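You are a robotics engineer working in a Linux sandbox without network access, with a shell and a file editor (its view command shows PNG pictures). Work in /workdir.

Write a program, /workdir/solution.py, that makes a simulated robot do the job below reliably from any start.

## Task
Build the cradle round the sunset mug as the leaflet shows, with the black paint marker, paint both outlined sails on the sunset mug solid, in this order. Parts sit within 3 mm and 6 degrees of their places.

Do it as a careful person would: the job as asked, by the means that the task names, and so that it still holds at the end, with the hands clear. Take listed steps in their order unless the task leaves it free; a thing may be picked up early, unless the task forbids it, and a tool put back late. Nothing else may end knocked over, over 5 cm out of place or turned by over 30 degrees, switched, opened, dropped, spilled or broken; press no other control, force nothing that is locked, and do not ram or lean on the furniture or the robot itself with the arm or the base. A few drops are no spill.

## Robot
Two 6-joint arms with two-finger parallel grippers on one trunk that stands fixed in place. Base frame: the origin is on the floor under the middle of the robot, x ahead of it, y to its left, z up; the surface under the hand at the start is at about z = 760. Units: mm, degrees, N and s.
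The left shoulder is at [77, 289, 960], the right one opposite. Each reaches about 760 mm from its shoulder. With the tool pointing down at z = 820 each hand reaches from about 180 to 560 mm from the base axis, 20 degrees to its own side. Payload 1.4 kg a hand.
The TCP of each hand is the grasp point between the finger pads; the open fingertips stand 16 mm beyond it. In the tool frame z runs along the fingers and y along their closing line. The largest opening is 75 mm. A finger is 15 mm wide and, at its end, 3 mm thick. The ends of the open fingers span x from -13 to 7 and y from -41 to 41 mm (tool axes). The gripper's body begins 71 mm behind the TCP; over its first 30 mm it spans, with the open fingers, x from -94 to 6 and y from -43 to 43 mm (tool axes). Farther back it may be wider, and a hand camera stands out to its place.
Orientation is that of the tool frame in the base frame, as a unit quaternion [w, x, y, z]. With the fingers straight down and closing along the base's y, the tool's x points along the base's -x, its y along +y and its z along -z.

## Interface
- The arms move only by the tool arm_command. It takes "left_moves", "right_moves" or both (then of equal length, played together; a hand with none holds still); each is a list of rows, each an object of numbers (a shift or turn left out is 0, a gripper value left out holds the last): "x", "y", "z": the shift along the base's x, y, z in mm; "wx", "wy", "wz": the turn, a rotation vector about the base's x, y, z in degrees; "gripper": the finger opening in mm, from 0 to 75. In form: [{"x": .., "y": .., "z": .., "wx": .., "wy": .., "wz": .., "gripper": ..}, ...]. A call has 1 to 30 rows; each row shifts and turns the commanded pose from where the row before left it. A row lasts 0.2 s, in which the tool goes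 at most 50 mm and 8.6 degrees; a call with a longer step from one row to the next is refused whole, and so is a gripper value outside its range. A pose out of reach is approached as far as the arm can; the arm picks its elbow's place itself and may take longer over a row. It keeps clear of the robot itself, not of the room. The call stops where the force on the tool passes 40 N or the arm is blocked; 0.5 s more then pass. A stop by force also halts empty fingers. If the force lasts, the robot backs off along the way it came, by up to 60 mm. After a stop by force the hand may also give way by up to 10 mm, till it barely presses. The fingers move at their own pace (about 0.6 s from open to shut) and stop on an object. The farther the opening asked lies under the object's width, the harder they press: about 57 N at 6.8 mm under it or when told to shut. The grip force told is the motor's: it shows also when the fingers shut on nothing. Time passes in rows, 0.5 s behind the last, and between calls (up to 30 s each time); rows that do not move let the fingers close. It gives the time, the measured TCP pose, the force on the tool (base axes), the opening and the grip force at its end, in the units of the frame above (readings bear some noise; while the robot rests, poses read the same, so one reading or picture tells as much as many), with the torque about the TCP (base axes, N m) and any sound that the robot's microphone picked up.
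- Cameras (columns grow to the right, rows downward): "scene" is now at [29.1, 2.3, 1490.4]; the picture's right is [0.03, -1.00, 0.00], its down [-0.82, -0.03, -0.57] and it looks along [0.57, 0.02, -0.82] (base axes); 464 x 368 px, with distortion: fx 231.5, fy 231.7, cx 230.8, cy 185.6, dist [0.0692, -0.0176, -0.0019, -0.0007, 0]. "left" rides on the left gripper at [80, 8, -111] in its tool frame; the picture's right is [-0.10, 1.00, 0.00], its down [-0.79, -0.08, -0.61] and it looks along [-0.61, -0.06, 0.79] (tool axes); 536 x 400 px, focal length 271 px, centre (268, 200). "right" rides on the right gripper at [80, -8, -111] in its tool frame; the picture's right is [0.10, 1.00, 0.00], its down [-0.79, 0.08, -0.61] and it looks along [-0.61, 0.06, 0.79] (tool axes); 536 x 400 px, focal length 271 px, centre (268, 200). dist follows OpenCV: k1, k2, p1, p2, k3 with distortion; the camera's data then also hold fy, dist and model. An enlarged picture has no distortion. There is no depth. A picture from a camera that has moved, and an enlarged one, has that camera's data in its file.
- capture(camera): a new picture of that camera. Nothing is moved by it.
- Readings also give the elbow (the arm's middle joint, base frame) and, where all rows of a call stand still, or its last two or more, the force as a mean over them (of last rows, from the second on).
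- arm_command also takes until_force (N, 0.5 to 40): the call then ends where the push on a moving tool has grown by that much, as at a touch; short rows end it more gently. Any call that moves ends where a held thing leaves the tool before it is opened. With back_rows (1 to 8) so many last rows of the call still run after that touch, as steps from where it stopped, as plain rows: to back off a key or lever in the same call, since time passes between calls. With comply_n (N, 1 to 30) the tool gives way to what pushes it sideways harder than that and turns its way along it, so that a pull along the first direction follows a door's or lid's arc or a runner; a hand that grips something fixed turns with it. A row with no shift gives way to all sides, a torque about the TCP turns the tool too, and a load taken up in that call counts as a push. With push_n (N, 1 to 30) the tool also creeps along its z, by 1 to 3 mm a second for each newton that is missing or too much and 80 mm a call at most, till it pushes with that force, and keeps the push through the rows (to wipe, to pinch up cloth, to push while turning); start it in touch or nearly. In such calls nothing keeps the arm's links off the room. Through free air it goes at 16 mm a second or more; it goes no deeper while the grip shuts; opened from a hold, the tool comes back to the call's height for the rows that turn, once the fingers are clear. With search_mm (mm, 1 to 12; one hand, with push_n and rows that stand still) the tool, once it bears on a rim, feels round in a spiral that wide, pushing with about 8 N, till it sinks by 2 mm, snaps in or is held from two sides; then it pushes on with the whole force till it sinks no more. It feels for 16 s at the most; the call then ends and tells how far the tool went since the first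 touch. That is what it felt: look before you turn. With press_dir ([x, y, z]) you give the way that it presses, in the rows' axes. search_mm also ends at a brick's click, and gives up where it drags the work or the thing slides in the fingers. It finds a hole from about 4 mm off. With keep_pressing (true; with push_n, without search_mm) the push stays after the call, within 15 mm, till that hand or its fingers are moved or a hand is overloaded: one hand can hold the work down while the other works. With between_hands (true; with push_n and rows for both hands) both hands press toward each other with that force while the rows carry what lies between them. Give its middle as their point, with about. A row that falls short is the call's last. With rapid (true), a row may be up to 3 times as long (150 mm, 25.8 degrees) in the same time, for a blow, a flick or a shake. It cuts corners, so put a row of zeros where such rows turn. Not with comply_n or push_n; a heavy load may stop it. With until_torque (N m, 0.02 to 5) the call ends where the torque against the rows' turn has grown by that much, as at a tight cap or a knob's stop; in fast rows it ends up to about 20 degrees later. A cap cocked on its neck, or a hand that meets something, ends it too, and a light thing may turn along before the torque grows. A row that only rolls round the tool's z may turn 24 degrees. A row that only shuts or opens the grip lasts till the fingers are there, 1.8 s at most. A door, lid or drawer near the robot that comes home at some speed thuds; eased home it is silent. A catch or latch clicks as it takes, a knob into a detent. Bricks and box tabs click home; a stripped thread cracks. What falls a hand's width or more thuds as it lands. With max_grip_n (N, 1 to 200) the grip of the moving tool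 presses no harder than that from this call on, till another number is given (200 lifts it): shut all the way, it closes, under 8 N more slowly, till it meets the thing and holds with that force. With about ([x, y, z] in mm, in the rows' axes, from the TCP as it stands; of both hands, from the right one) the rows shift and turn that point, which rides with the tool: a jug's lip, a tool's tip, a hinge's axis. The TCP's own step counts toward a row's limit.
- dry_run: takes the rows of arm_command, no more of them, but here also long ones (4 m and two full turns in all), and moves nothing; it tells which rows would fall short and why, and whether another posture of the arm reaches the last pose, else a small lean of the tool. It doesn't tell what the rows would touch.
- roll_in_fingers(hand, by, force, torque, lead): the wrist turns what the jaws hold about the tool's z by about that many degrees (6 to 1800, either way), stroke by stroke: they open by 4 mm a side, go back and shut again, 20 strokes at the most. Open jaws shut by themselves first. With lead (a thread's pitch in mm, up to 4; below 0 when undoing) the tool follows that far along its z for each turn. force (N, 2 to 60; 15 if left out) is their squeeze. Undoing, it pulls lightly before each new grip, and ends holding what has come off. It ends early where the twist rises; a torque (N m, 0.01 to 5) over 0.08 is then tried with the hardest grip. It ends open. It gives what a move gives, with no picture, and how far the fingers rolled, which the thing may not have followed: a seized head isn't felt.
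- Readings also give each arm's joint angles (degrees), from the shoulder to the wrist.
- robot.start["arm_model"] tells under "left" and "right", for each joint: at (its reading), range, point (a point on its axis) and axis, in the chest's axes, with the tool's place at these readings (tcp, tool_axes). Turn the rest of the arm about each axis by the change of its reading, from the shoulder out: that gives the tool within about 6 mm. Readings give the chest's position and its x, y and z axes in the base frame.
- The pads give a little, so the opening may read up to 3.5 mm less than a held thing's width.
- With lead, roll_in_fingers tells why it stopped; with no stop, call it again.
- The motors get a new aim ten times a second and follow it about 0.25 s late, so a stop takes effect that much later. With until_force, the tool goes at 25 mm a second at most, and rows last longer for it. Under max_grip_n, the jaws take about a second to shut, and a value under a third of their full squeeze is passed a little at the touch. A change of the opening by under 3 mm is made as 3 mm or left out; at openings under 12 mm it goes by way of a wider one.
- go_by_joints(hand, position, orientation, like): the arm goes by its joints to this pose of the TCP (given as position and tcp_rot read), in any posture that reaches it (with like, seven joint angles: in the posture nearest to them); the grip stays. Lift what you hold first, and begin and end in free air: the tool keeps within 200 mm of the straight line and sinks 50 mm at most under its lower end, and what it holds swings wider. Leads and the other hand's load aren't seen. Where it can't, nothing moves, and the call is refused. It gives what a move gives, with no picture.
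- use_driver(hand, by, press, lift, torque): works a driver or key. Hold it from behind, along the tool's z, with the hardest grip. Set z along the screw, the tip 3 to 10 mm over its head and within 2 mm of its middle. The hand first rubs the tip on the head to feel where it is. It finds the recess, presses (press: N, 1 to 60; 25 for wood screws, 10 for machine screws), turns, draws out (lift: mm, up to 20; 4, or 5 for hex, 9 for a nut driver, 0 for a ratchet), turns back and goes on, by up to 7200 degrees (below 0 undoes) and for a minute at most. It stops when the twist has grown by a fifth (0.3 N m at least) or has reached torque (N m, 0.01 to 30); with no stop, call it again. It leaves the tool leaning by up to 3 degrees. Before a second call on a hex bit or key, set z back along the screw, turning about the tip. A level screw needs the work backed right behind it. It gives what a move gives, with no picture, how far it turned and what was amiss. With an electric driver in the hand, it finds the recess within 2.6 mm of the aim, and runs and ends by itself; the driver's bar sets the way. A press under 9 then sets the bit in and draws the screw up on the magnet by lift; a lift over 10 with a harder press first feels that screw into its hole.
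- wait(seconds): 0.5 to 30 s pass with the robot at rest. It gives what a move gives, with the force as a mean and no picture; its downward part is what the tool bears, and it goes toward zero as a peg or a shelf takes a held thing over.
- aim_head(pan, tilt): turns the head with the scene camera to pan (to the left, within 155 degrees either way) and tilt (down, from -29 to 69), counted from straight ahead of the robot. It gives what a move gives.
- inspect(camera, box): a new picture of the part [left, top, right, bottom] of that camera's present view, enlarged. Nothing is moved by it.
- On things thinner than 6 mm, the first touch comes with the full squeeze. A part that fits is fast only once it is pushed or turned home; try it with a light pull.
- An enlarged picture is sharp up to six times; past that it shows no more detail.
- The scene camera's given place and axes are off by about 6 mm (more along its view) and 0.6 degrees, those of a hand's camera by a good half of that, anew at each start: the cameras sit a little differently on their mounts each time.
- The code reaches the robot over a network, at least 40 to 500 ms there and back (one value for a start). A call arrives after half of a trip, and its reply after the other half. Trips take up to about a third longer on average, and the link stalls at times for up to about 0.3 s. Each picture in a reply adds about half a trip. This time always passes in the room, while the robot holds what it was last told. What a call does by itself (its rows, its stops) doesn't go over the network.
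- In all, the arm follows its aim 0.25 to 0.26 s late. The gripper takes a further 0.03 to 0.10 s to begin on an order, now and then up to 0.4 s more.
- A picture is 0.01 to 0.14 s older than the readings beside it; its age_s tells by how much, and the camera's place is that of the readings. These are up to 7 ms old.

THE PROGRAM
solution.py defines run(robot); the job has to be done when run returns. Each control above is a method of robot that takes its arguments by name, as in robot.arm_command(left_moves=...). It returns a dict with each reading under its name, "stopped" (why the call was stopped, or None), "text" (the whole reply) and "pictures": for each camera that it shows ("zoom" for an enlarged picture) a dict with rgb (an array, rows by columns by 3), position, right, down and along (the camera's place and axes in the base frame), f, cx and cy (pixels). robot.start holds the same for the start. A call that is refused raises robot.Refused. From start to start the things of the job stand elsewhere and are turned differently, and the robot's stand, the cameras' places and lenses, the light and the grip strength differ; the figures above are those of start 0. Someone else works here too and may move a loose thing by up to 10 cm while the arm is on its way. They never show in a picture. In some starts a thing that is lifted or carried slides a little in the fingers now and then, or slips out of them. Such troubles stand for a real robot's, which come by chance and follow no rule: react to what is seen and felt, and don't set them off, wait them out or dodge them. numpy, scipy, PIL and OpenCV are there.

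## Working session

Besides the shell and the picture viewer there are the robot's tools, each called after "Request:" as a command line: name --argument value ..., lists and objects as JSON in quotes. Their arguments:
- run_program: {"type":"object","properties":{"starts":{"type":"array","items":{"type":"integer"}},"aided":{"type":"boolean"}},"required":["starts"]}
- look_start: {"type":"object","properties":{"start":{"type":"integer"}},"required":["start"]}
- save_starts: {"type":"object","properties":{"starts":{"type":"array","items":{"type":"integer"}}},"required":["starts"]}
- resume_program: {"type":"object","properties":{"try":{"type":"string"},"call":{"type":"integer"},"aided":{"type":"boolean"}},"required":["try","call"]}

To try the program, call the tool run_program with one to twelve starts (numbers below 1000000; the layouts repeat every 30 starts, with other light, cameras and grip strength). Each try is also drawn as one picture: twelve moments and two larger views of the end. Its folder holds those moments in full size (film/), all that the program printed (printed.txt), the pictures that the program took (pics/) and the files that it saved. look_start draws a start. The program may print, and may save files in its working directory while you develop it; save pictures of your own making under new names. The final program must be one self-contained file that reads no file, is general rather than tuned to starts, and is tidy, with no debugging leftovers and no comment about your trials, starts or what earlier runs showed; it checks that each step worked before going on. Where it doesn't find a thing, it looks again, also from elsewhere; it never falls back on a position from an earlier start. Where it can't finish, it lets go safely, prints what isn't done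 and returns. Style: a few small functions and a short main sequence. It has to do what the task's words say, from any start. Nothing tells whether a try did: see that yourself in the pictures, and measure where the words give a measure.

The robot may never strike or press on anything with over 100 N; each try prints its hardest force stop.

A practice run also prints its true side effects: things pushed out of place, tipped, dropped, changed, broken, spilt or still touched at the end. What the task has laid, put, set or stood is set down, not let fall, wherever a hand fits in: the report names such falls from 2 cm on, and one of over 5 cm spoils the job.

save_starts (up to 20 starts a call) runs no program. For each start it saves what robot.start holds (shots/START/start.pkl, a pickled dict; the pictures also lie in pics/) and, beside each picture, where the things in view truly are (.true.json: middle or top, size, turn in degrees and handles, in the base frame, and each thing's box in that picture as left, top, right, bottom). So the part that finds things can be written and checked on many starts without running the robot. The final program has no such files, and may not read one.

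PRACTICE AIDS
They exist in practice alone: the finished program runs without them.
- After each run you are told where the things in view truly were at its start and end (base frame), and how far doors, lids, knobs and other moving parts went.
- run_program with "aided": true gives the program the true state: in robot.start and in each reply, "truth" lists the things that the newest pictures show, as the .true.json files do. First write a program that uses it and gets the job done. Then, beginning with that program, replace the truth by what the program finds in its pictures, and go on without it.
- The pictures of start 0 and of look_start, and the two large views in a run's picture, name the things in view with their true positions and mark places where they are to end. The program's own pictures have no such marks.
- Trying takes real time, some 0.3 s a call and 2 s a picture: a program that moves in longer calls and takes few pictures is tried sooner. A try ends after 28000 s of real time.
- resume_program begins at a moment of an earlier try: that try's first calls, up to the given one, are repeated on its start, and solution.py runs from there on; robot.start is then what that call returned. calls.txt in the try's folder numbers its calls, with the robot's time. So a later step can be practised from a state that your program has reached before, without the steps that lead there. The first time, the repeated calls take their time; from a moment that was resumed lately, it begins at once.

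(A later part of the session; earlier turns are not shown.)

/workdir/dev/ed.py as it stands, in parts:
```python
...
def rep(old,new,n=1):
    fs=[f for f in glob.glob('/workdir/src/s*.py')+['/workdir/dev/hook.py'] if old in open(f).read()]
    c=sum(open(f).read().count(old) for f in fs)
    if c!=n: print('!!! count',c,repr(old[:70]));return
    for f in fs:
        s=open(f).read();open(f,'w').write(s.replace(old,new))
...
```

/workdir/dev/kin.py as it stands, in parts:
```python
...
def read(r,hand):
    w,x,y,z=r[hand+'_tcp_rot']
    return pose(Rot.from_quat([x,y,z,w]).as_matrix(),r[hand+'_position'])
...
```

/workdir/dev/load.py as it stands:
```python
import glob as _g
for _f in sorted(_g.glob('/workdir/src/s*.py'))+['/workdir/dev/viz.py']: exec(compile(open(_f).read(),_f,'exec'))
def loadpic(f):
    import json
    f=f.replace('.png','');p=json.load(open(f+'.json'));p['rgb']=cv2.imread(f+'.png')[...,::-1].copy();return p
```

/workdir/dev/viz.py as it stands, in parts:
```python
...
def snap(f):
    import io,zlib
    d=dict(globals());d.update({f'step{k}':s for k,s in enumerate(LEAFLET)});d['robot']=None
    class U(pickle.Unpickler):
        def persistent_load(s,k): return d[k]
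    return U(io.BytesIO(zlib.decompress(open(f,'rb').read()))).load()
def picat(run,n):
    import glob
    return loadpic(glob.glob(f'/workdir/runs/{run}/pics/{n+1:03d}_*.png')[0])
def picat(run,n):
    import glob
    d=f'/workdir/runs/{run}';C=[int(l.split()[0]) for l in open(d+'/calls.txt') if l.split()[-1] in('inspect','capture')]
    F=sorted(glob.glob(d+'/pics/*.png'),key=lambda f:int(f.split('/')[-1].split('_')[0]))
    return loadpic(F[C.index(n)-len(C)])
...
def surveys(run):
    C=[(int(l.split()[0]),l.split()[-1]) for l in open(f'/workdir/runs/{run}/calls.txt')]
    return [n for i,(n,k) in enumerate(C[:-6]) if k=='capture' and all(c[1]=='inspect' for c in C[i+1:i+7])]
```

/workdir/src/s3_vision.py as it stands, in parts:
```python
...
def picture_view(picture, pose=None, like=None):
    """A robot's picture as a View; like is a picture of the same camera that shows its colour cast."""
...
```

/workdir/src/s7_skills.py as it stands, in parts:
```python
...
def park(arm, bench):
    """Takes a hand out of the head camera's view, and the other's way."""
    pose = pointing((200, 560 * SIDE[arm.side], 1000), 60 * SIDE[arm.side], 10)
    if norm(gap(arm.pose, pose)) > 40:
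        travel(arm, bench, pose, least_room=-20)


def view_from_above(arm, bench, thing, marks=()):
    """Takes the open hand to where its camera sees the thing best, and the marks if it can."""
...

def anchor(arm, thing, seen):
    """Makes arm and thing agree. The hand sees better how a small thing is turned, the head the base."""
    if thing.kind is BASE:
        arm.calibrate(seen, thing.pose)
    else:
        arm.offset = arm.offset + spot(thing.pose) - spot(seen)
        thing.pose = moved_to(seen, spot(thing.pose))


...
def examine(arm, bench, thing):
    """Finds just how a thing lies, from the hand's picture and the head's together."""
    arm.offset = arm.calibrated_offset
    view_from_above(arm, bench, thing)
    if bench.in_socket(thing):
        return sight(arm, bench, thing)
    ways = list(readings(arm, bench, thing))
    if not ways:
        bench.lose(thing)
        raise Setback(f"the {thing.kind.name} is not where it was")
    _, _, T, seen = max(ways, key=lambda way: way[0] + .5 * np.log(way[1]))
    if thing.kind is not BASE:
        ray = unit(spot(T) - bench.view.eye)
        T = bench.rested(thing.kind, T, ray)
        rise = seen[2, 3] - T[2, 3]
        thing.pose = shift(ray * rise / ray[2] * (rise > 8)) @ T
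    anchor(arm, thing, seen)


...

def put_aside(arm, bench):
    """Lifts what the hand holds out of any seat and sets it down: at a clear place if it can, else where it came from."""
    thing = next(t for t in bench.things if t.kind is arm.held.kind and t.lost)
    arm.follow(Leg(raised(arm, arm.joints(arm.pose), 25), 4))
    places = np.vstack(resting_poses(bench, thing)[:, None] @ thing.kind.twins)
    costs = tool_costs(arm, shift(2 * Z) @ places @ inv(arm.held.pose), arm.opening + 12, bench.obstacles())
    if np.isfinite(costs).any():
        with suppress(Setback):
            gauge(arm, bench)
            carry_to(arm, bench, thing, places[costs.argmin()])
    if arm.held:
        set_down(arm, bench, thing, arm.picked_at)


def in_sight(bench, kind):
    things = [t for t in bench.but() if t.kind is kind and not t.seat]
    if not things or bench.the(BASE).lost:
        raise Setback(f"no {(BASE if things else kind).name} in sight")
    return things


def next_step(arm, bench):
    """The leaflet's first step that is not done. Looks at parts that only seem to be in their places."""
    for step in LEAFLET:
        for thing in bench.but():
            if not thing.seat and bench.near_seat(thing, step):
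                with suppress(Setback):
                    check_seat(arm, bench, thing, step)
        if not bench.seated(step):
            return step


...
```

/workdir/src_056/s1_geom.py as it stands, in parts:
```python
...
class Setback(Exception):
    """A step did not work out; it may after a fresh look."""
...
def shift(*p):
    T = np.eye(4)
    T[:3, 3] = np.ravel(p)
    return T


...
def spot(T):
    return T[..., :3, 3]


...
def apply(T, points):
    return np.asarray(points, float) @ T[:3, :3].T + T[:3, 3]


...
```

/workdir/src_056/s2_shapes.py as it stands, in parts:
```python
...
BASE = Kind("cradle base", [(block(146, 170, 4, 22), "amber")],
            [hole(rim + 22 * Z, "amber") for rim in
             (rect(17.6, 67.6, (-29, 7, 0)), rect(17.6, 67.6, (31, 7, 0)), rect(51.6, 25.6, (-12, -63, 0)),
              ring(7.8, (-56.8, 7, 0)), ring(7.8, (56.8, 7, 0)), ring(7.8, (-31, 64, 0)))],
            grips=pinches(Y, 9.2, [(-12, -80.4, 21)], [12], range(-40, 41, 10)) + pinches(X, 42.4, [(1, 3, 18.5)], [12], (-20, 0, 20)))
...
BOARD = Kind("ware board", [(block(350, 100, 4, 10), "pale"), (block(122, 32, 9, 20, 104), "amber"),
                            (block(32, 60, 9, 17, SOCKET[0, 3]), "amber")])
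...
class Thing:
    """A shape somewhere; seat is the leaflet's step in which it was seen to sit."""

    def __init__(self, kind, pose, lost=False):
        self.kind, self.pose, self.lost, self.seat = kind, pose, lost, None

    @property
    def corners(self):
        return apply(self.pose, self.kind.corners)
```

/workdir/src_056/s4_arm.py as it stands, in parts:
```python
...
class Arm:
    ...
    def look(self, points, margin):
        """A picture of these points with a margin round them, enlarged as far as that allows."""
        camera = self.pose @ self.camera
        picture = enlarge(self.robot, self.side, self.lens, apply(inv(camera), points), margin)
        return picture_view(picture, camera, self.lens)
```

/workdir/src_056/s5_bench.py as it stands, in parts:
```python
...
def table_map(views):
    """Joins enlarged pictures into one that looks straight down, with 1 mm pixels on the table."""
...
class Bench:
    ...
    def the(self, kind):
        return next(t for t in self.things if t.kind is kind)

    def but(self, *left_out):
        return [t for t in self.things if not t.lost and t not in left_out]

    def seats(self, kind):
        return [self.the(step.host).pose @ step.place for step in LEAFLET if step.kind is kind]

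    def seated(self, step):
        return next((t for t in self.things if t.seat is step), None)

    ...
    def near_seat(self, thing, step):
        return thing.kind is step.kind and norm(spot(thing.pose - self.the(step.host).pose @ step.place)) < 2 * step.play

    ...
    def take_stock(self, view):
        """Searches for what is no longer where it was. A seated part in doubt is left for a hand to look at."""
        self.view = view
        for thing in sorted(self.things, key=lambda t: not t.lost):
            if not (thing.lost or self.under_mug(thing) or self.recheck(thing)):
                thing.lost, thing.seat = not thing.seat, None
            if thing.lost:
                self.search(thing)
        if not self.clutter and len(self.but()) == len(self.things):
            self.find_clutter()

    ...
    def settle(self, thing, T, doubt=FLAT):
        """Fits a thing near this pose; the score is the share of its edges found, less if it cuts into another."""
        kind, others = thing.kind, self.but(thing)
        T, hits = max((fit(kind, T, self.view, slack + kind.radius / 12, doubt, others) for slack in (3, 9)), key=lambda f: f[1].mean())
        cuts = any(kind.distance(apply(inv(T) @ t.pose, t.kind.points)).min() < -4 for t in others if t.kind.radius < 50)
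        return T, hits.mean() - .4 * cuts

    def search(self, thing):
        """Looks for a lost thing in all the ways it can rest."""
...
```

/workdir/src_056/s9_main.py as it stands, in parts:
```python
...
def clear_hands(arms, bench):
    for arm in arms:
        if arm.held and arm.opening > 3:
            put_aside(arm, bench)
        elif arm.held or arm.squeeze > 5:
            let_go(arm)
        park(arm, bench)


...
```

View /workdir/pics/m.png

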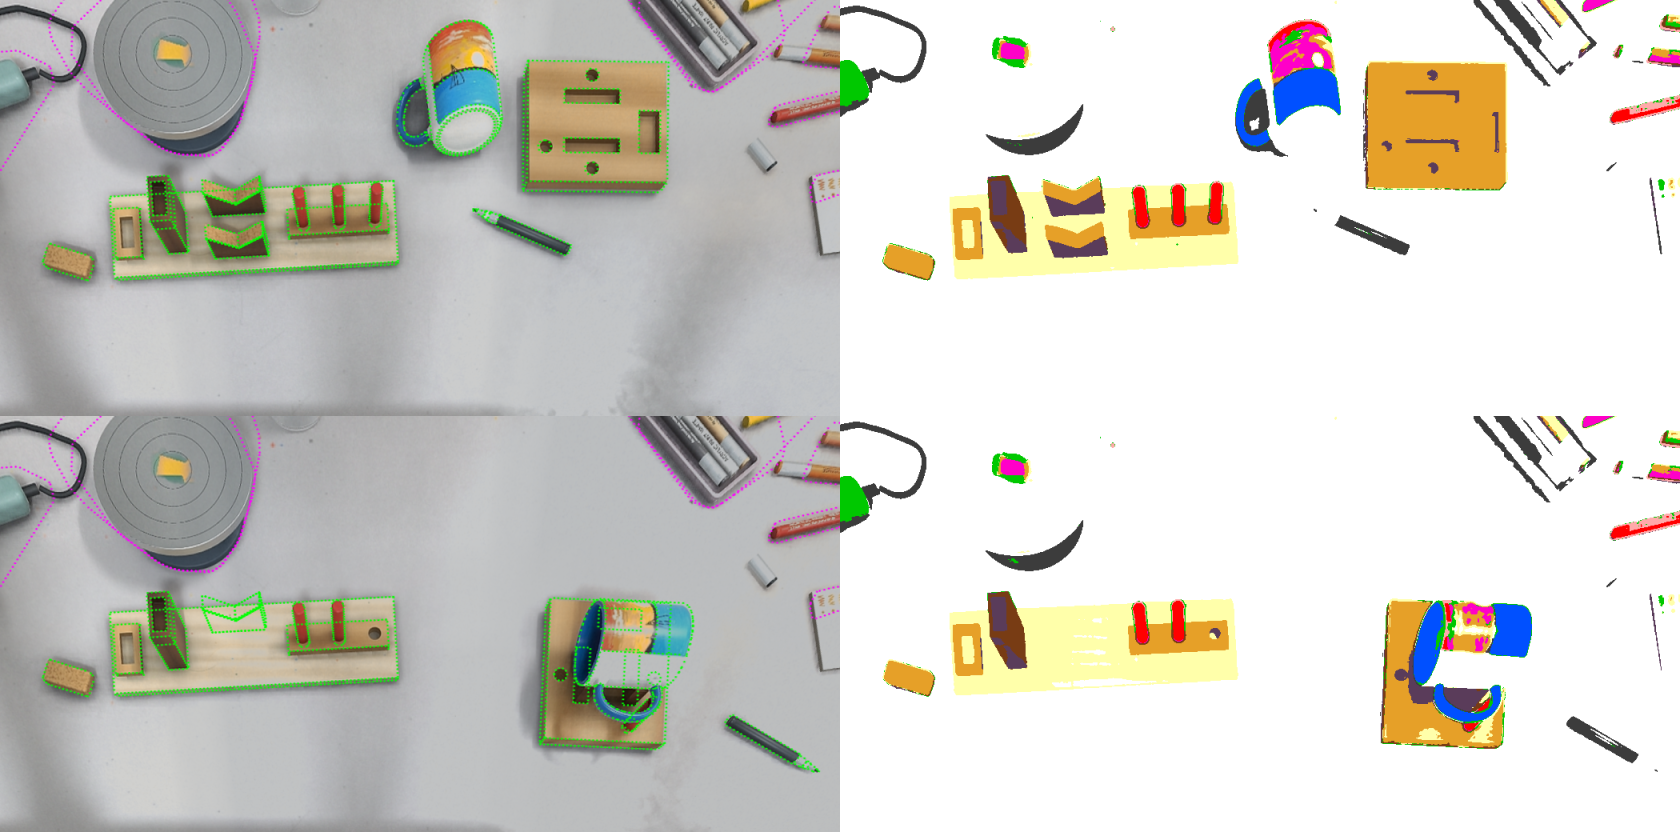

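```bash
cd /workdir/dev; cat > t93.py <<'E'
# search for a part that lies on the base, believed (a) at the board (b) near where it is
import sys,glob
exec(open('load.py').read().replace('/src/','/'+sys.argv[1]+'/'))
rng=np.random.default_rng(0);res={}
for run in sys.argv[2:]:
    done=set()
    for c in surveys(run):
        f=f'/workdir/runs/{run}/snap{c-1:04d}.pkl'
        if not glob.glob(f): continue
        b=snap(f)[1];new=[k for k,t in enumerate(b.things) if t.seat and k not in done]
        if not new: continue
        v=table_map([picture_view(picat(run,k)) for k in range(c+1,c+7)])
        for k in new:
            done.add(k)
            for mode in 'ab':
                b=snap(f)[1];b.take_stock(v);t=b.things[k];T=t.pose;t.seat=None;t.lost=True
                t.pose=shift(spot(b.the(BOARD).pose)+30*Z) if mode=='a' else shift(rng.normal(size=3)*(30,30,0)+50*Z)@T
                t0=time.time();b.search(t);e=norm(spot(t.pose)-spot(T))
                res.setdefault((t.kind.name,mode),[]).append('L' if t.lost else '%.0f'%e)
for k,v in res.items(): print(k,' '.join(v))
E
(python t93.py src 053_start146 053_start147 053_start159 053_start200 > o1 2>&1 & python t93.py src 053_start148 053_start149 053_start170 053_start189 > o2 2>&1; wait); cat o1 o2
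```

```text
('vee block', 'a') 446 506 425 7 1 1 2 1
('vee block', 'b') 7 8 6 7 1 1 2 1
('stop peg', 'a') 8 9 116 8 6 115 1 1 L 2 1 L
('stop peg', 'b') 8 9 116 8 6 115 1 1 296 2 1 L
('sunset mug', 'a') L 7 L 2
('sunset mug', 'b') 9 7 2 2
('hand rest', 'a') 42 37 31 35
('hand rest', 'b') 42 37 31 35
('cork pad', 'a') 11 6 2 3
('cork pad', 'b') 11 6 2 3
('vee block', 'a') 1 1 0 1 2 1 1 1
('vee block', 'b') 1 1 0 1 2 1 1 1
('stop peg', 'a') 1 1 L 1 1 L 1 1 L 1 1 L
('stop peg', 'b') 1 1 286 1 1 280 1 1 L 1 1 300
('sunset mug', 'a') 2 L 1 1
('sunset mug', 'b') 2 1 1 1
('hand rest', 'a') 27 3 34 14
('hand rest', 'b') 27 3 34 14
('cork pad', 'a') 3 2 1 2
('cork pad', 'b') 3 2 1 2
```

```bash
cd /workdir/dev; cat ed.py; cat > e57.py <<'E'
from ed import *
rep('''    """A shape somewhere; seat is the leaflet's step in which it was seen to sit."""
''','''    """A shape somewhere; seat is the leaflet's step in which it was seen to sit, view the map that shows it."""
''')
rep("self.kind, self.pose, self.lost, self.seat = kind, pose, lost, None","self.kind, self.pose, self.lost, self.seat, self.view = kind, pose, lost, None, None")
rep("""        self.view = view
        for thing in sorted(self.things, key=lambda t: not t.lost):
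""","""        for thing in sorted(self.things, key=lambda t: not t.lost):
            self.view = thing.view = view
""")
rep("""        return T, hits.mean() - .4 * cuts
""","""        return T, hits.mean() - .4 * cuts - any(norm(spot(T - t.pose)) < 8 for t in others)
""")
rep('''def in_sight(bench, kind):
    things = [t for t in bench.but() if t.kind is kind and not t.seat]
    if not things or bench.the(BASE).lost:
        raise Setback(f"no {(BASE if things else kind).name} in sight")
    return things


''','')
rep('''def anchor(arm, thing, seen):''','''def look_round(arms, bench, thing):
    """Whether a hand's camera finds what the head does not see, near where it belongs or where it was last."""
    for place in bench.seats(thing.kind)[::-1] + [thing.pose]:
        arm = arms[int(place[1, 3] < 0)]
        arm.offset = arm.calibrated_offset
        view_from_above(arm, bench, Thing(thing.kind, place))
        bench.view = thing.view = table_map([arm.look(apply(place, thing.kind.corners), 200)])
        bench.search(thing)
        park(arm, bench)
        if not thing.lost:
            return True


def in_sight(arms, bench, kind):
    """The things of a kind that are not seated; neither the base nor all of them may be lost."""
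    for needed in (BASE, kind):
        loose = [t for t in bench.things if t.kind is needed and not t.seat]
        if all(t.lost for t in loose) and not any(look_round(arms, bench, t) for t in loose):
            raise Setback(f"no {needed.name} in sight")
    return [t for t in loose if not t.lost]


def anchor(arm, thing, seen):''')
rep("""    arm.offset = arm.calibrated_offset
    view_from_above(arm, bench, thing)
    if bench""","""    arm.offset, bench.view = arm.calibrated_offset, thing.view
    view_from_above(arm, bench, thing)
    if bench""")
rep("if not thing.seat and bench.near_seat(thing, step):","if not (thing.seat or bench.seated(step)) and bench.near_seat(thing, step):")
rep('''def put_aside(arm, bench):''','''def put_aside(arm, bench, thing):''')
rep('''    thing = next(t for t in bench.things if t.kind is arm.held.kind and t.lost)
''','')
rep('''        if arm.held and arm.opening > 3:
            put_aside(arm, bench)
        elif arm.held or arm.squeeze > 5:
''','''        if arm.held:
            thing = next(t for t in bench.things if t.kind is arm.held.kind and t.lost)
            thing.pose = arm.pose @ arm.held.pose  # where to search if it has slipped out
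            if arm.opening > 3:
                put_aside(arm, bench, thing)
        if arm.held or arm.squeeze > 5:
''')
E
PYTHONPATH=. python e57.py; sed -i 's/in_sight(bench, /in_sight(arms, bench, /' ../src/s*.py; grep -n "in_sight" ../src/*.py; grep -h -A3 "STOPPED.*left the tool" ../runs/04*/log.txt | cut -c1-150 | head -30
```

```text
import glob
def rep(old,new,n=1):
    fs=[f for f in glob.glob('/workdir/src/s*.py')+['/workdir/dev/hook.py'] if old in open(f).read()]
    c=sum(open(f).read().count(old) for f in fs)
    if c!=n: print('!!! count',c,repr(old[:70]));return
    for f in fs:
        s=open(f).read();open(f,'w').write(s.replace(old,new))
def func(name,new):
    "replace a top-level def/class or a method (name 'Class.m') by new text"
    import ast
    for f in glob.glob('/workdir/src/s*.py'):
        s=open(f).read();body=ast.parse(s).body;n=None
        for part in name.split('.'):
            n=next((x for x in body if getattr(x,'name',0)==part),None)
            if not n: break
            body=n.body
        if n:
            L=s.split('\n');L[n.lineno-1:n.end_lineno+(0 if new else 2-name.count('.'))]=new.strip('\n').split('\n') if new else [];open(f,'w').write('\n'.join(L));return
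    print('!!! no',name)
../src/s7_skills.py:36:def in_sight(arms, bench, kind):
../src/s7_skills.py:373:    plan = take(arms, bench, min(in_sight(arms, bench, step.kind), key=bother), plan_for)
../src/s7_skills.py:396:    arm, base = arms[1], in_sight(arms, bench, BASE)[0]
../src/s7_skills.py:418:    return take(arms, bench, in_sight(arms, bench, MARKER)[0], plan_for).final
../src/s9_main.py:33:            examine(arm, bench, in_sight(arms, bench, BASE)[0])
../src/s9_main.py:40:    if norm(spot(in_sight(arms, bench, MARKER)[0].pose)[:2] - MARKER_PLACE) < 80:
409 930s STOPPED stopped in row 8 (left hand): the held thing left the tool; the commanded pose is now the measured one
409 930s SETBACK the left arm stopped in row 8 (left hand): the held thing left the tool; the commanded pose is now the measured one
420 940s survey lost: [] base [386.2 -286. 92.4]
422 954s examined rest [1.4 0.9 -2.7 1.1 0.5 -0.7] off [-14.9 -1.9 7. ] zero [-0.1 0.2 0.3 -1.8 0.9 -0.5]
--
579 1271s STOPPED stopped in row 11 (right hand): the held thing left the tool; the commanded pose is now the measured one
579 1271s SETBACK the right arm stopped in row 11 (right hand): the held thing left the tool; the commanded pose is now the measured one
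591 1284s survey lost: [] base [401.1 -302.4 87.9]
593 1293s examined rest [-0. 0.1 0. 0.6 0.3 0.3] off [-11.7 -13.2 0.5] zero [0.7 0.2 -0.7 -1.1 -1.4 0.8]
--
472 1038s STOPPED stopped in row 26 (left hand): the held thing left the tool; the commanded pose is now the measured one
472 1038s SETBACK the left arm stopped in row 26 (left hand): the held thing left the tool; the commanded pose is now the measured one
483 1048s survey lost: [] base [392.3 -312.5 87.3]
485 1058s examined rest [0. -0. 0. 1.1 0.5 -0.9] off [-3.5 -12.3 -1.9] zero [0.1 0.3 -0.9 1.2 0.8 0.5]
--
105 235s STOPPED stopped in row 5 (right hand): the held thing left the tool; the commanded pose is now the measured one
105 235s SETBACK the right arm stopped in row 5 (right hand): the held thing left the tool; the commanded pose is now the measured one
117 248s survey lost: [] base [412.3 -288.3 91.3]
120 263s examined block [-0. 0. 0.1 0.3 -0.5 0. ] off [0.2 -9.2 3.6] zero [0.1 1. -0.8 1.5 0.2 1.4]
```

```bash
cd /workdir && ls src dev | head -150 && wc -l src/*.py solution.py
```

```text
dev:
arm.py
c
c55.py
cache
cases
chk.py
cl211.pkl
e.py
e1.py
e50.py
e51.py
e52.py
e53.py
e54.py
e55.py
e56.py
e57.py
e_mug.py
e_paint.py
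e_survey.py
ed.py
ex.py
ex2.py
fin
hook.py
keep.py
kin.py
l
load.py
mk.py
models.py
mont.py
o1
o2
pl
seq.py
shapefit.py
snap131.pkl
sys1.pkl
t1.py
t10.py
t11.py
t12.py
t13.py
t14.py
t15.py
t16.py
t17.py
t18.py
t19.py
t2.py
t20.py
t21.py
t22.py
t23.py
t24.py
t25.py
t26.py
t27.py
t28.py
t29.py
t3.py
t30.py
t31.py
t32.py
t33.py
t34.py
t35.py
t36.py
t37.py
t4.py
t40.py
t41.py
t42.py
t43.py
t44.py
t45.py
t46.py
t47.py
t48.py
t49.py
t5.py
t50.py
t51.py
t52.py
t53.py
t54.py
t55.py
t56.py
t57.py
t58.py
t59.py
t6.py
t60.py
t61.py
t62.py
t63.py
t64.py
t65.py
t66.py
t67.py
t7.py
t70.py
t71.py
t72.py
t73.py
t74.py
t75.py
t76.py
t77.py
t78.py
t79.py
t8.py
t80.py
t81.py
t82.py
t83.py
t84.py
t85.py
t86.py
t87.py
t88.py
t89.py
t9.py
t90.py
t91.py
t92.py
t93.py
th211.pkl
v
vis.py
viz.py
x_cal.py
x_centre.py
x_mug.py
x_mug2.py
x_paint.py
x_pen.py
x_round.py
x_short.py

src:
s1_geom.py
s2_shapes.py
s3_vision.py
s4_arm.py
s5_bench.py
s6_plan.py
s7_skills.py
    85 src/s1_geom.py
   256 src/s2_shapes.py
   219 src/s3_vision.py
   192 src/s4_arm.py
   178 src/s5_bench.py
   169 src/s6_plan.py
   420 src/s7_skills.py
   270 src/s8_paint.py
    57 src/s9_main.py
  1811 solution.py
  3657 total
```

```bash
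cd /workdir && cat dev/hook.py && cat dev/mk.py && diff -r src src_056 | head -300
```

```text
# ================================================================ DEV HOOKS
import pickle, io, base64, zlib, traceback, time as _time
np.set_printoptions(precision=1, suppress=True, linewidth=200)
_G = globals()
class _Abort(BaseException): pass
class _Dev: calls = 0; clock = 0; n = 0; setbacks = 0; arms = []; bench = None; truth = None; pic = None; depth = 0
def LOG(*a):
    with open('log.txt', 'a') as f:
        f.write(f"{_Dev.calls} {_Dev.clock:.0f}s " + ' '.join(' '.join((f'{x:.2f}' if isinstance(x, (float, np.floating)) else str(x)).split()).replace('[ ', '[') for x in a) + '\n')
class _Proxy:
    def __init__(s, r): s._r = r; s.start = r.start; s.Refused = r.Refused
    def __getattr__(s, name):
        def call(**k):
            _Dev.calls += 1
            r = getattr(s._r, name)(**k)
            _Dev.clock = r.get('clock', _Dev.clock); _Dev.truth = r.get('truth') or _Dev.truth; _Dev.last = r
            if r.get('stopped'): LOG('STOPPED', r['stopped'])
            if name == 'arm_command':
                extra = [l for l in r['text'].split('\n') if not l.startswith(('left_', 'right_', 'clock', 'chest', 'head')) and l.strip()]
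                if extra and not r.get('stopped') and any(w in str(extra) for w in ('short', 'reach', 'clear')): LOG('TEXT', extra)
            if 'sound' in r.get('text', '').lower() or r.get('sound'): LOG('SOUND', [l for l in r['text'].split('\n') if 'sound' in l.lower()])
            if _Dev.clock > DEV.get('until', 1e9): raise _Abort('time')
            return r
        return call
def _draw(view, things, others=(), cols=((0, 255, 0), (255, 0, 255), (0, 255, 255))):
    im = (view.image * 190).clip(0, 255).astype(np.uint8).copy()
    for k, t in enumerate(things):
        P = shown_outline(t.kind, t.pose, view.eye, 6 * norm(apply(t.pose, t.kind.corners.mean(0)) - view.eye) / view.f, others)[:, :3]
        for u in view.project(apply(t.pose, P)):
            if abs(u).max() < 5000: cv2.circle(im, tuple((u * 16).round().astype(int).tolist()), 14, cols[min(k, len(cols) - 1)], -1, cv2.LINE_AA, 4)
    return im
def SAVE(im, tag):
    im = np.ascontiguousarray(im[..., ::-1]); cv2.putText(im, f'{_Dev.calls} {tag}', (5, 22), 0, .7, (0, 255, 255), 2)
    cv2.imwrite(f'v{_Dev.calls:04d}_{tag}.jpg', im, [1, 85])
def _named():
    d = {k: v for k, v in _G.items() if isinstance(v, (Shape, type)) and not k.startswith('_') and (isinstance(v, Shape) or v.__module__ == Shape.__module__)}
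    d.update({f'step{k}': s for k, s in enumerate(LEAFLET)}); d['robot'] = _Dev.robot
    return d
def _dumps(x):
    ids = {id(v): k for k, v in _named().items()}
    class P(pickle.Pickler):
        def persistent_id(s, o): return ids.get(id(o))
    f = io.BytesIO(); P(f).dump(x); return f.getvalue()
def _loads(b):
    class U(pickle.Unpickler):
        def persistent_load(s, k): return _named()[k]
    return U(io.BytesIO(b)).load()
def SNAP(tag='', extra=None):
    b = _Dev.bench; v, b.view = b.view, None
    lens = [a.lens for a in _Dev.arms]
    for a in _Dev.arms:
        a.lens = dict(a.lens); a.lens['rgb'] = (np.zeros_like(a.lens['rgb']) + table_colour(a.lens['rgb'], 240) - 1).astype(np.uint8)
    open(f'snap{_Dev.calls:04d}{tag}.pkl', 'wb').write(zlib.compress(_dumps((_Dev.arms, b, _Dev.calls, extra))))
    b.view = v
    for a, l in zip(_Dev.arms, lens): a.lens = l
def _wrap(owner, name, before=None, after=None):
    f = _G[name] if owner is None else getattr(owner, name)
    def g(*a, **k):
        c = before(*a, **k) if before else None
        r = f(*a, **k)
        if after: after(r, c, *a, **k)
        return r
    _G.__setitem__(name, g) if owner is None else setattr(owner, name, g)
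def _nm(t): return t.kind.name.split()[-1]
def _p(T): return gap(T, np.eye(4))
_fit0 = fit
def _fit(shape, T, view, slack, doubt, others=(), *a):
    r = _fit0(shape, T, view, slack, doubt, others, *a); _Dev.fits.append((r[1].mean(), r[0], T, view, others, len(r[1]))); del _Dev.fits[:-70]; return r
_Dev.fits = []; fit = _fit
_refit0 = refit
def refit(arm, bench, thing, *a, **k):
    _Dev.fits = []; T = None
    if DEV.get('snaps'): SNAP('r', (arm, thing, a, k))
    try:
        T = _refit0(arm, bench, thing, *a, **k); return T
    finally:
        if _Dev.fits:
            h, T, T0, view, others, n = max(_Dev.fits, key=lambda f: (f[1] is T, f[0]))
            LOG('   refit', _nm(thing), h, n, gap(T, T0)); SAVE(_draw(view, [Thing(thing.kind, T)], others), _nm(thing))
def _ex(r, c, arm, bench, thing):
    LOG('  examined', _nm(thing), gap(thing.pose, c), 'off', arm.offset, 'zero', arm.zero)
    if bench.in_socket(thing): return
    v = _Dev.view; v.pose = arm.pose @ arm.camera; v.eye = spot(v.pose); SAVE(_draw(v, [thing]), 'ex' + _nm(thing))
_wrap(None, 'examine', lambda arm, bench, thing: thing.pose, _ex)
_wrap(None, 'grasp', None, lambda r, c, arm, bench, thing, tool, width: LOG('  grasped', arm.opening, gap(arm.pose, thing.pose @ tool)))
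_wrap(None, 'seat', None, lambda r, c, arm, bench, thing, step, place: LOG('SEATED', _nm(thing)))
def _sv(r, c, bench):
    LOG('survey lost:', [_nm(t) for t in bench.things if t.lost], 'base', _p(bench.the(BASE).pose)[[0, 1, 5]]); SAVE(_draw(bench.view, bench.but() + bench.clutter, cols=[(0, 255, 0)] * len(bench.but()) + [(255, 0, 255)]), 'map')
_wrap(Bench, 'survey', lambda b: SNAP(), _sv)
def _sb(s, *a):
    LOG('SETBACK', *a); _Dev.setbacks += 1
    if _Dev.setbacks > DEV.get('setbacks', 99): raise _Abort('setbacks ' + str(a))
Setback.__init__ = _sb
_aim0 = aim_at_seat
def aim_at_seat(arm, bench, step):
    return _aim0(arm, bench, step) @ shift(0, 0, DEV.get('mugoff', 0) * (1 if int(arm.robot.start['left_position'][0]) % 2 else -1) * bool(arm.held and step.kind is MUG))
_Dev.rec = []
def _chart(sails, pen, bare=None):
    v = _Dev.zoom; px = np.dstack(np.meshgrid(np.arange(0, 350, .5), np.arange(0, 260, .5)))
    U = (sample(v.image, v.project(apply(pen.mug.pose, on_mug(px)))) * 190).clip(0, 255).astype(np.uint8)
    if bare is None:
        cv2.imwrite('chart0.png', U[..., ::-1]); SAVE(_draw(_Dev.view, [Thing(MUG, _Dev.rec[-1]['seen']), Thing(MARKER, _Dev.rec[-1]['marker'])]), 'pen')
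    big = lambda m: cv2.findContours(cv2.resize(np.uint8(m), None, fx=2, fy=2), cv2.RETR_LIST, 1)[0]
    for m in sails.masks: cv2.drawContours(U, big(cv2.dilate(m, disc(1))), -1, (255, 0, 255), 1)
    if bare is not None: cv2.drawContours(U, big(bare), -1, (0, 255, 0), 1)
    SAVE(U, 'chart'); pickle.dump(_Dev.rec, open('rec.pkl', 'wb'))
_run0 = run
def run(robot):
    robot = _Dev.robot = _Proxy(robot)
    if DEV.get('state'):
        arms, bench, _Dev.calls, _ = _loads(zlib.decompress(base64.b64decode(DEV['state'])))
        Arm.__init__ = lambda s, r, side: s.__dict__.update({'misses': [], **arms[side == 'right'].__dict__})
        b0 = Bench.__init__
        Bench.__init__ = lambda s, r: (b0(s, r), s.__dict__.update(bench.__dict__))[0]
    _wrap(Arm, '__init__', None, lambda r, c, s, *a: _Dev.arms.append(s)); _wrap(Bench, '__init__', None, lambda r, c, s, *a: setattr(_Dev, 'bench', s))
    try: _G.get('experiment', _run0)(robot)
    except _Abort as e: print('ABORT', e)
    except Exception: LOG(traceback.format_exc()[-900:]); print(traceback.format_exc()[-700:])
    print('clock', _Dev.clock, 'calls', _Dev.calls)
#!/usr/bin/env python3
# mk.py [key=value ...] [snap=path] [exp=file] | final
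import sys,glob,base64
s=''.join(open(f).read() for f in sorted(glob.glob('/workdir/src/s*.py')))
if 'final' not in sys.argv:
    o=dict(a.split('=') for a in sys.argv[1:]);d={k:eval(v) for k,v in o.items() if k not in('snap','exp')}
    if 'snap' in o: d['state']=base64.b64encode(open(o['snap'],'rb').read()).decode()
    s=s.replace('#D ','')+open('/workdir/dev/hook.py').read()+(open(o['exp']).read() if 'exp' in o else '')+f'\nDEV = {d!r}\n'
else: s=''.join(l for l in s.splitlines(True) if '#D ' not in l)
open('/workdir/solution.py','w').write(s);compile(s,'s','exec')
diff -r src/s2_shapes.py src_056/s2_shapes.py
247c247
<     """A shape somewhere; seat is the leaflet's step in which it was seen to sit, view the map that shows it."""
---
>     """A shape somewhere; seat is the leaflet's step in which it was seen to sit."""
250c250
<         self.kind, self.pose, self.lost, self.seat, self.view = kind, pose, lost, None, None
---
>         self.kind, self.pose, self.lost, self.seat = kind, pose, lost, None
diff -r src/s3_vision.py src_056/s3_vision.py
91,95c91
<     rgb /= max(table_colour(rgb)[1], np.percentile(rgb[..., 0], 70))
<     r, g, b = cv2.split(rgb)
<     as_in_wood = g * np.minimum(g / (b + .01), 1.5) ** .6  # red is the first to burn out
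<     rgb[..., 0] += np.maximum(as_in_wood - r, 0) * np.clip((picture["rgb"][..., 0] - 238.) / 8, 0, 1)
<     return View(rgb, pose, picture["f"], (picture["cx"], picture["cy"]))
---
>     return View(rgb / max(table_colour(rgb)[1], np.percentile(rgb[..., 0], 70)), pose, picture["f"], (picture["cx"], picture["cy"]))
diff -r src/s5_bench.py src_056/s5_bench.py
68a69
>         self.view = view
70d70
<             self.view = thing.view = view
138c138
<         return T, hits.mean() - .4 * cuts - any(norm(spot(T - t.pose)) < 8 for t in others)
---
>         return T, hits.mean() - .4 * cuts
diff -r src/s7_skills.py src_056/s7_skills.py
23,44d22
< def look_round(arms, bench, thing):
<     """Whether a hand's camera finds what the head does not see, near where it belongs or where it was last."""
<     for place in bench.seats(thing.kind)[::-1] + [thing.pose]:
<         arm = arms[int(place[1, 3] < 0)]
<         arm.offset = arm.calibrated_offset
<         view_from_above(arm, bench, Thing(thing.kind, place))
<         bench.view = thing.view = table_map([arm.look(apply(place, thing.kind.corners), 200)])
<         bench.search(thing)
<         park(arm, bench)
<         if not thing.lost:
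<             return True
< 
< 
< def in_sight(arms, bench, kind):
<     """The things of a kind that are not seated; neither the base nor all of them may be lost."""
<     for needed in (BASE, kind):
<         loose = [t for t in bench.things if t.kind is needed and not t.seat]
<         if all(t.lost for t in loose) and not any(look_round(arms, bench, t) for t in loose):
<             raise Setback(f"no {needed.name} in sight")
<     return [t for t in loose if not t.lost]
< 
< 
77c55
<     arm.offset, bench.view = arm.calibrated_offset, thing.view
---
>     arm.offset = arm.calibrated_offset
330c308
< def put_aside(arm, bench, thing):
---
> def put_aside(arm, bench):
331a310
>     thing = next(t for t in bench.things if t.kind is arm.held.kind and t.lost)
342a322,328
> def in_sight(bench, kind):
>     things = [t for t in bench.but() if t.kind is kind and not t.seat]
>     if not things or bench.the(BASE).lost:
>         raise Setback(f"no {(BASE if things else kind).name} in sight")
>     return things
> 
> 
347c333
<             if not (thing.seat or bench.seated(step)) and bench.near_seat(thing, step):
---
>             if not thing.seat and bench.near_seat(thing, step):
373c359
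<     plan = take(arms, bench, min(in_sight(arms, bench, step.kind), key=bother), plan_for)
---
>     plan = take(arms, bench, min(in_sight(bench, step.kind), key=bother), plan_for)
396c382
<     arm, base = arms[1], in_sight(arms, bench, BASE)[0]
---
>     arm, base = arms[1], in_sight(bench, BASE)[0]
418c404
<     return take(arms, bench, in_sight(arms, bench, MARKER)[0], plan_for).final
---
>     return take(arms, bench, in_sight(bench, MARKER)[0], plan_for).final
diff -r src/s9_main.py src_056/s9_main.py
5,10c5,7
<         if arm.held:
<             thing = next(t for t in bench.things if t.kind is arm.held.kind and t.lost)
<             thing.pose = arm.pose @ arm.held.pose  # where to search if it has slipped out
<             if arm.opening > 3:
<                 put_aside(arm, bench, thing)
<         if arm.held or arm.squeeze > 5:
---
>         if arm.held and arm.opening > 3:
>             put_aside(arm, bench)
>         elif arm.held or arm.squeeze > 5:
33c30
<             examine(arm, bench, in_sight(arms, bench, BASE)[0])
---
>             examine(arm, bench, in_sight(bench, BASE)[0])
40c37
<     if norm(spot(in_sight(arms, bench, MARKER)[0].pose)[:2] - MARKER_PLACE) < 80:
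---
>     if norm(spot(in_sight(bench, MARKER)[0].pose)[:2] - MARKER_PLACE) < 80:
```

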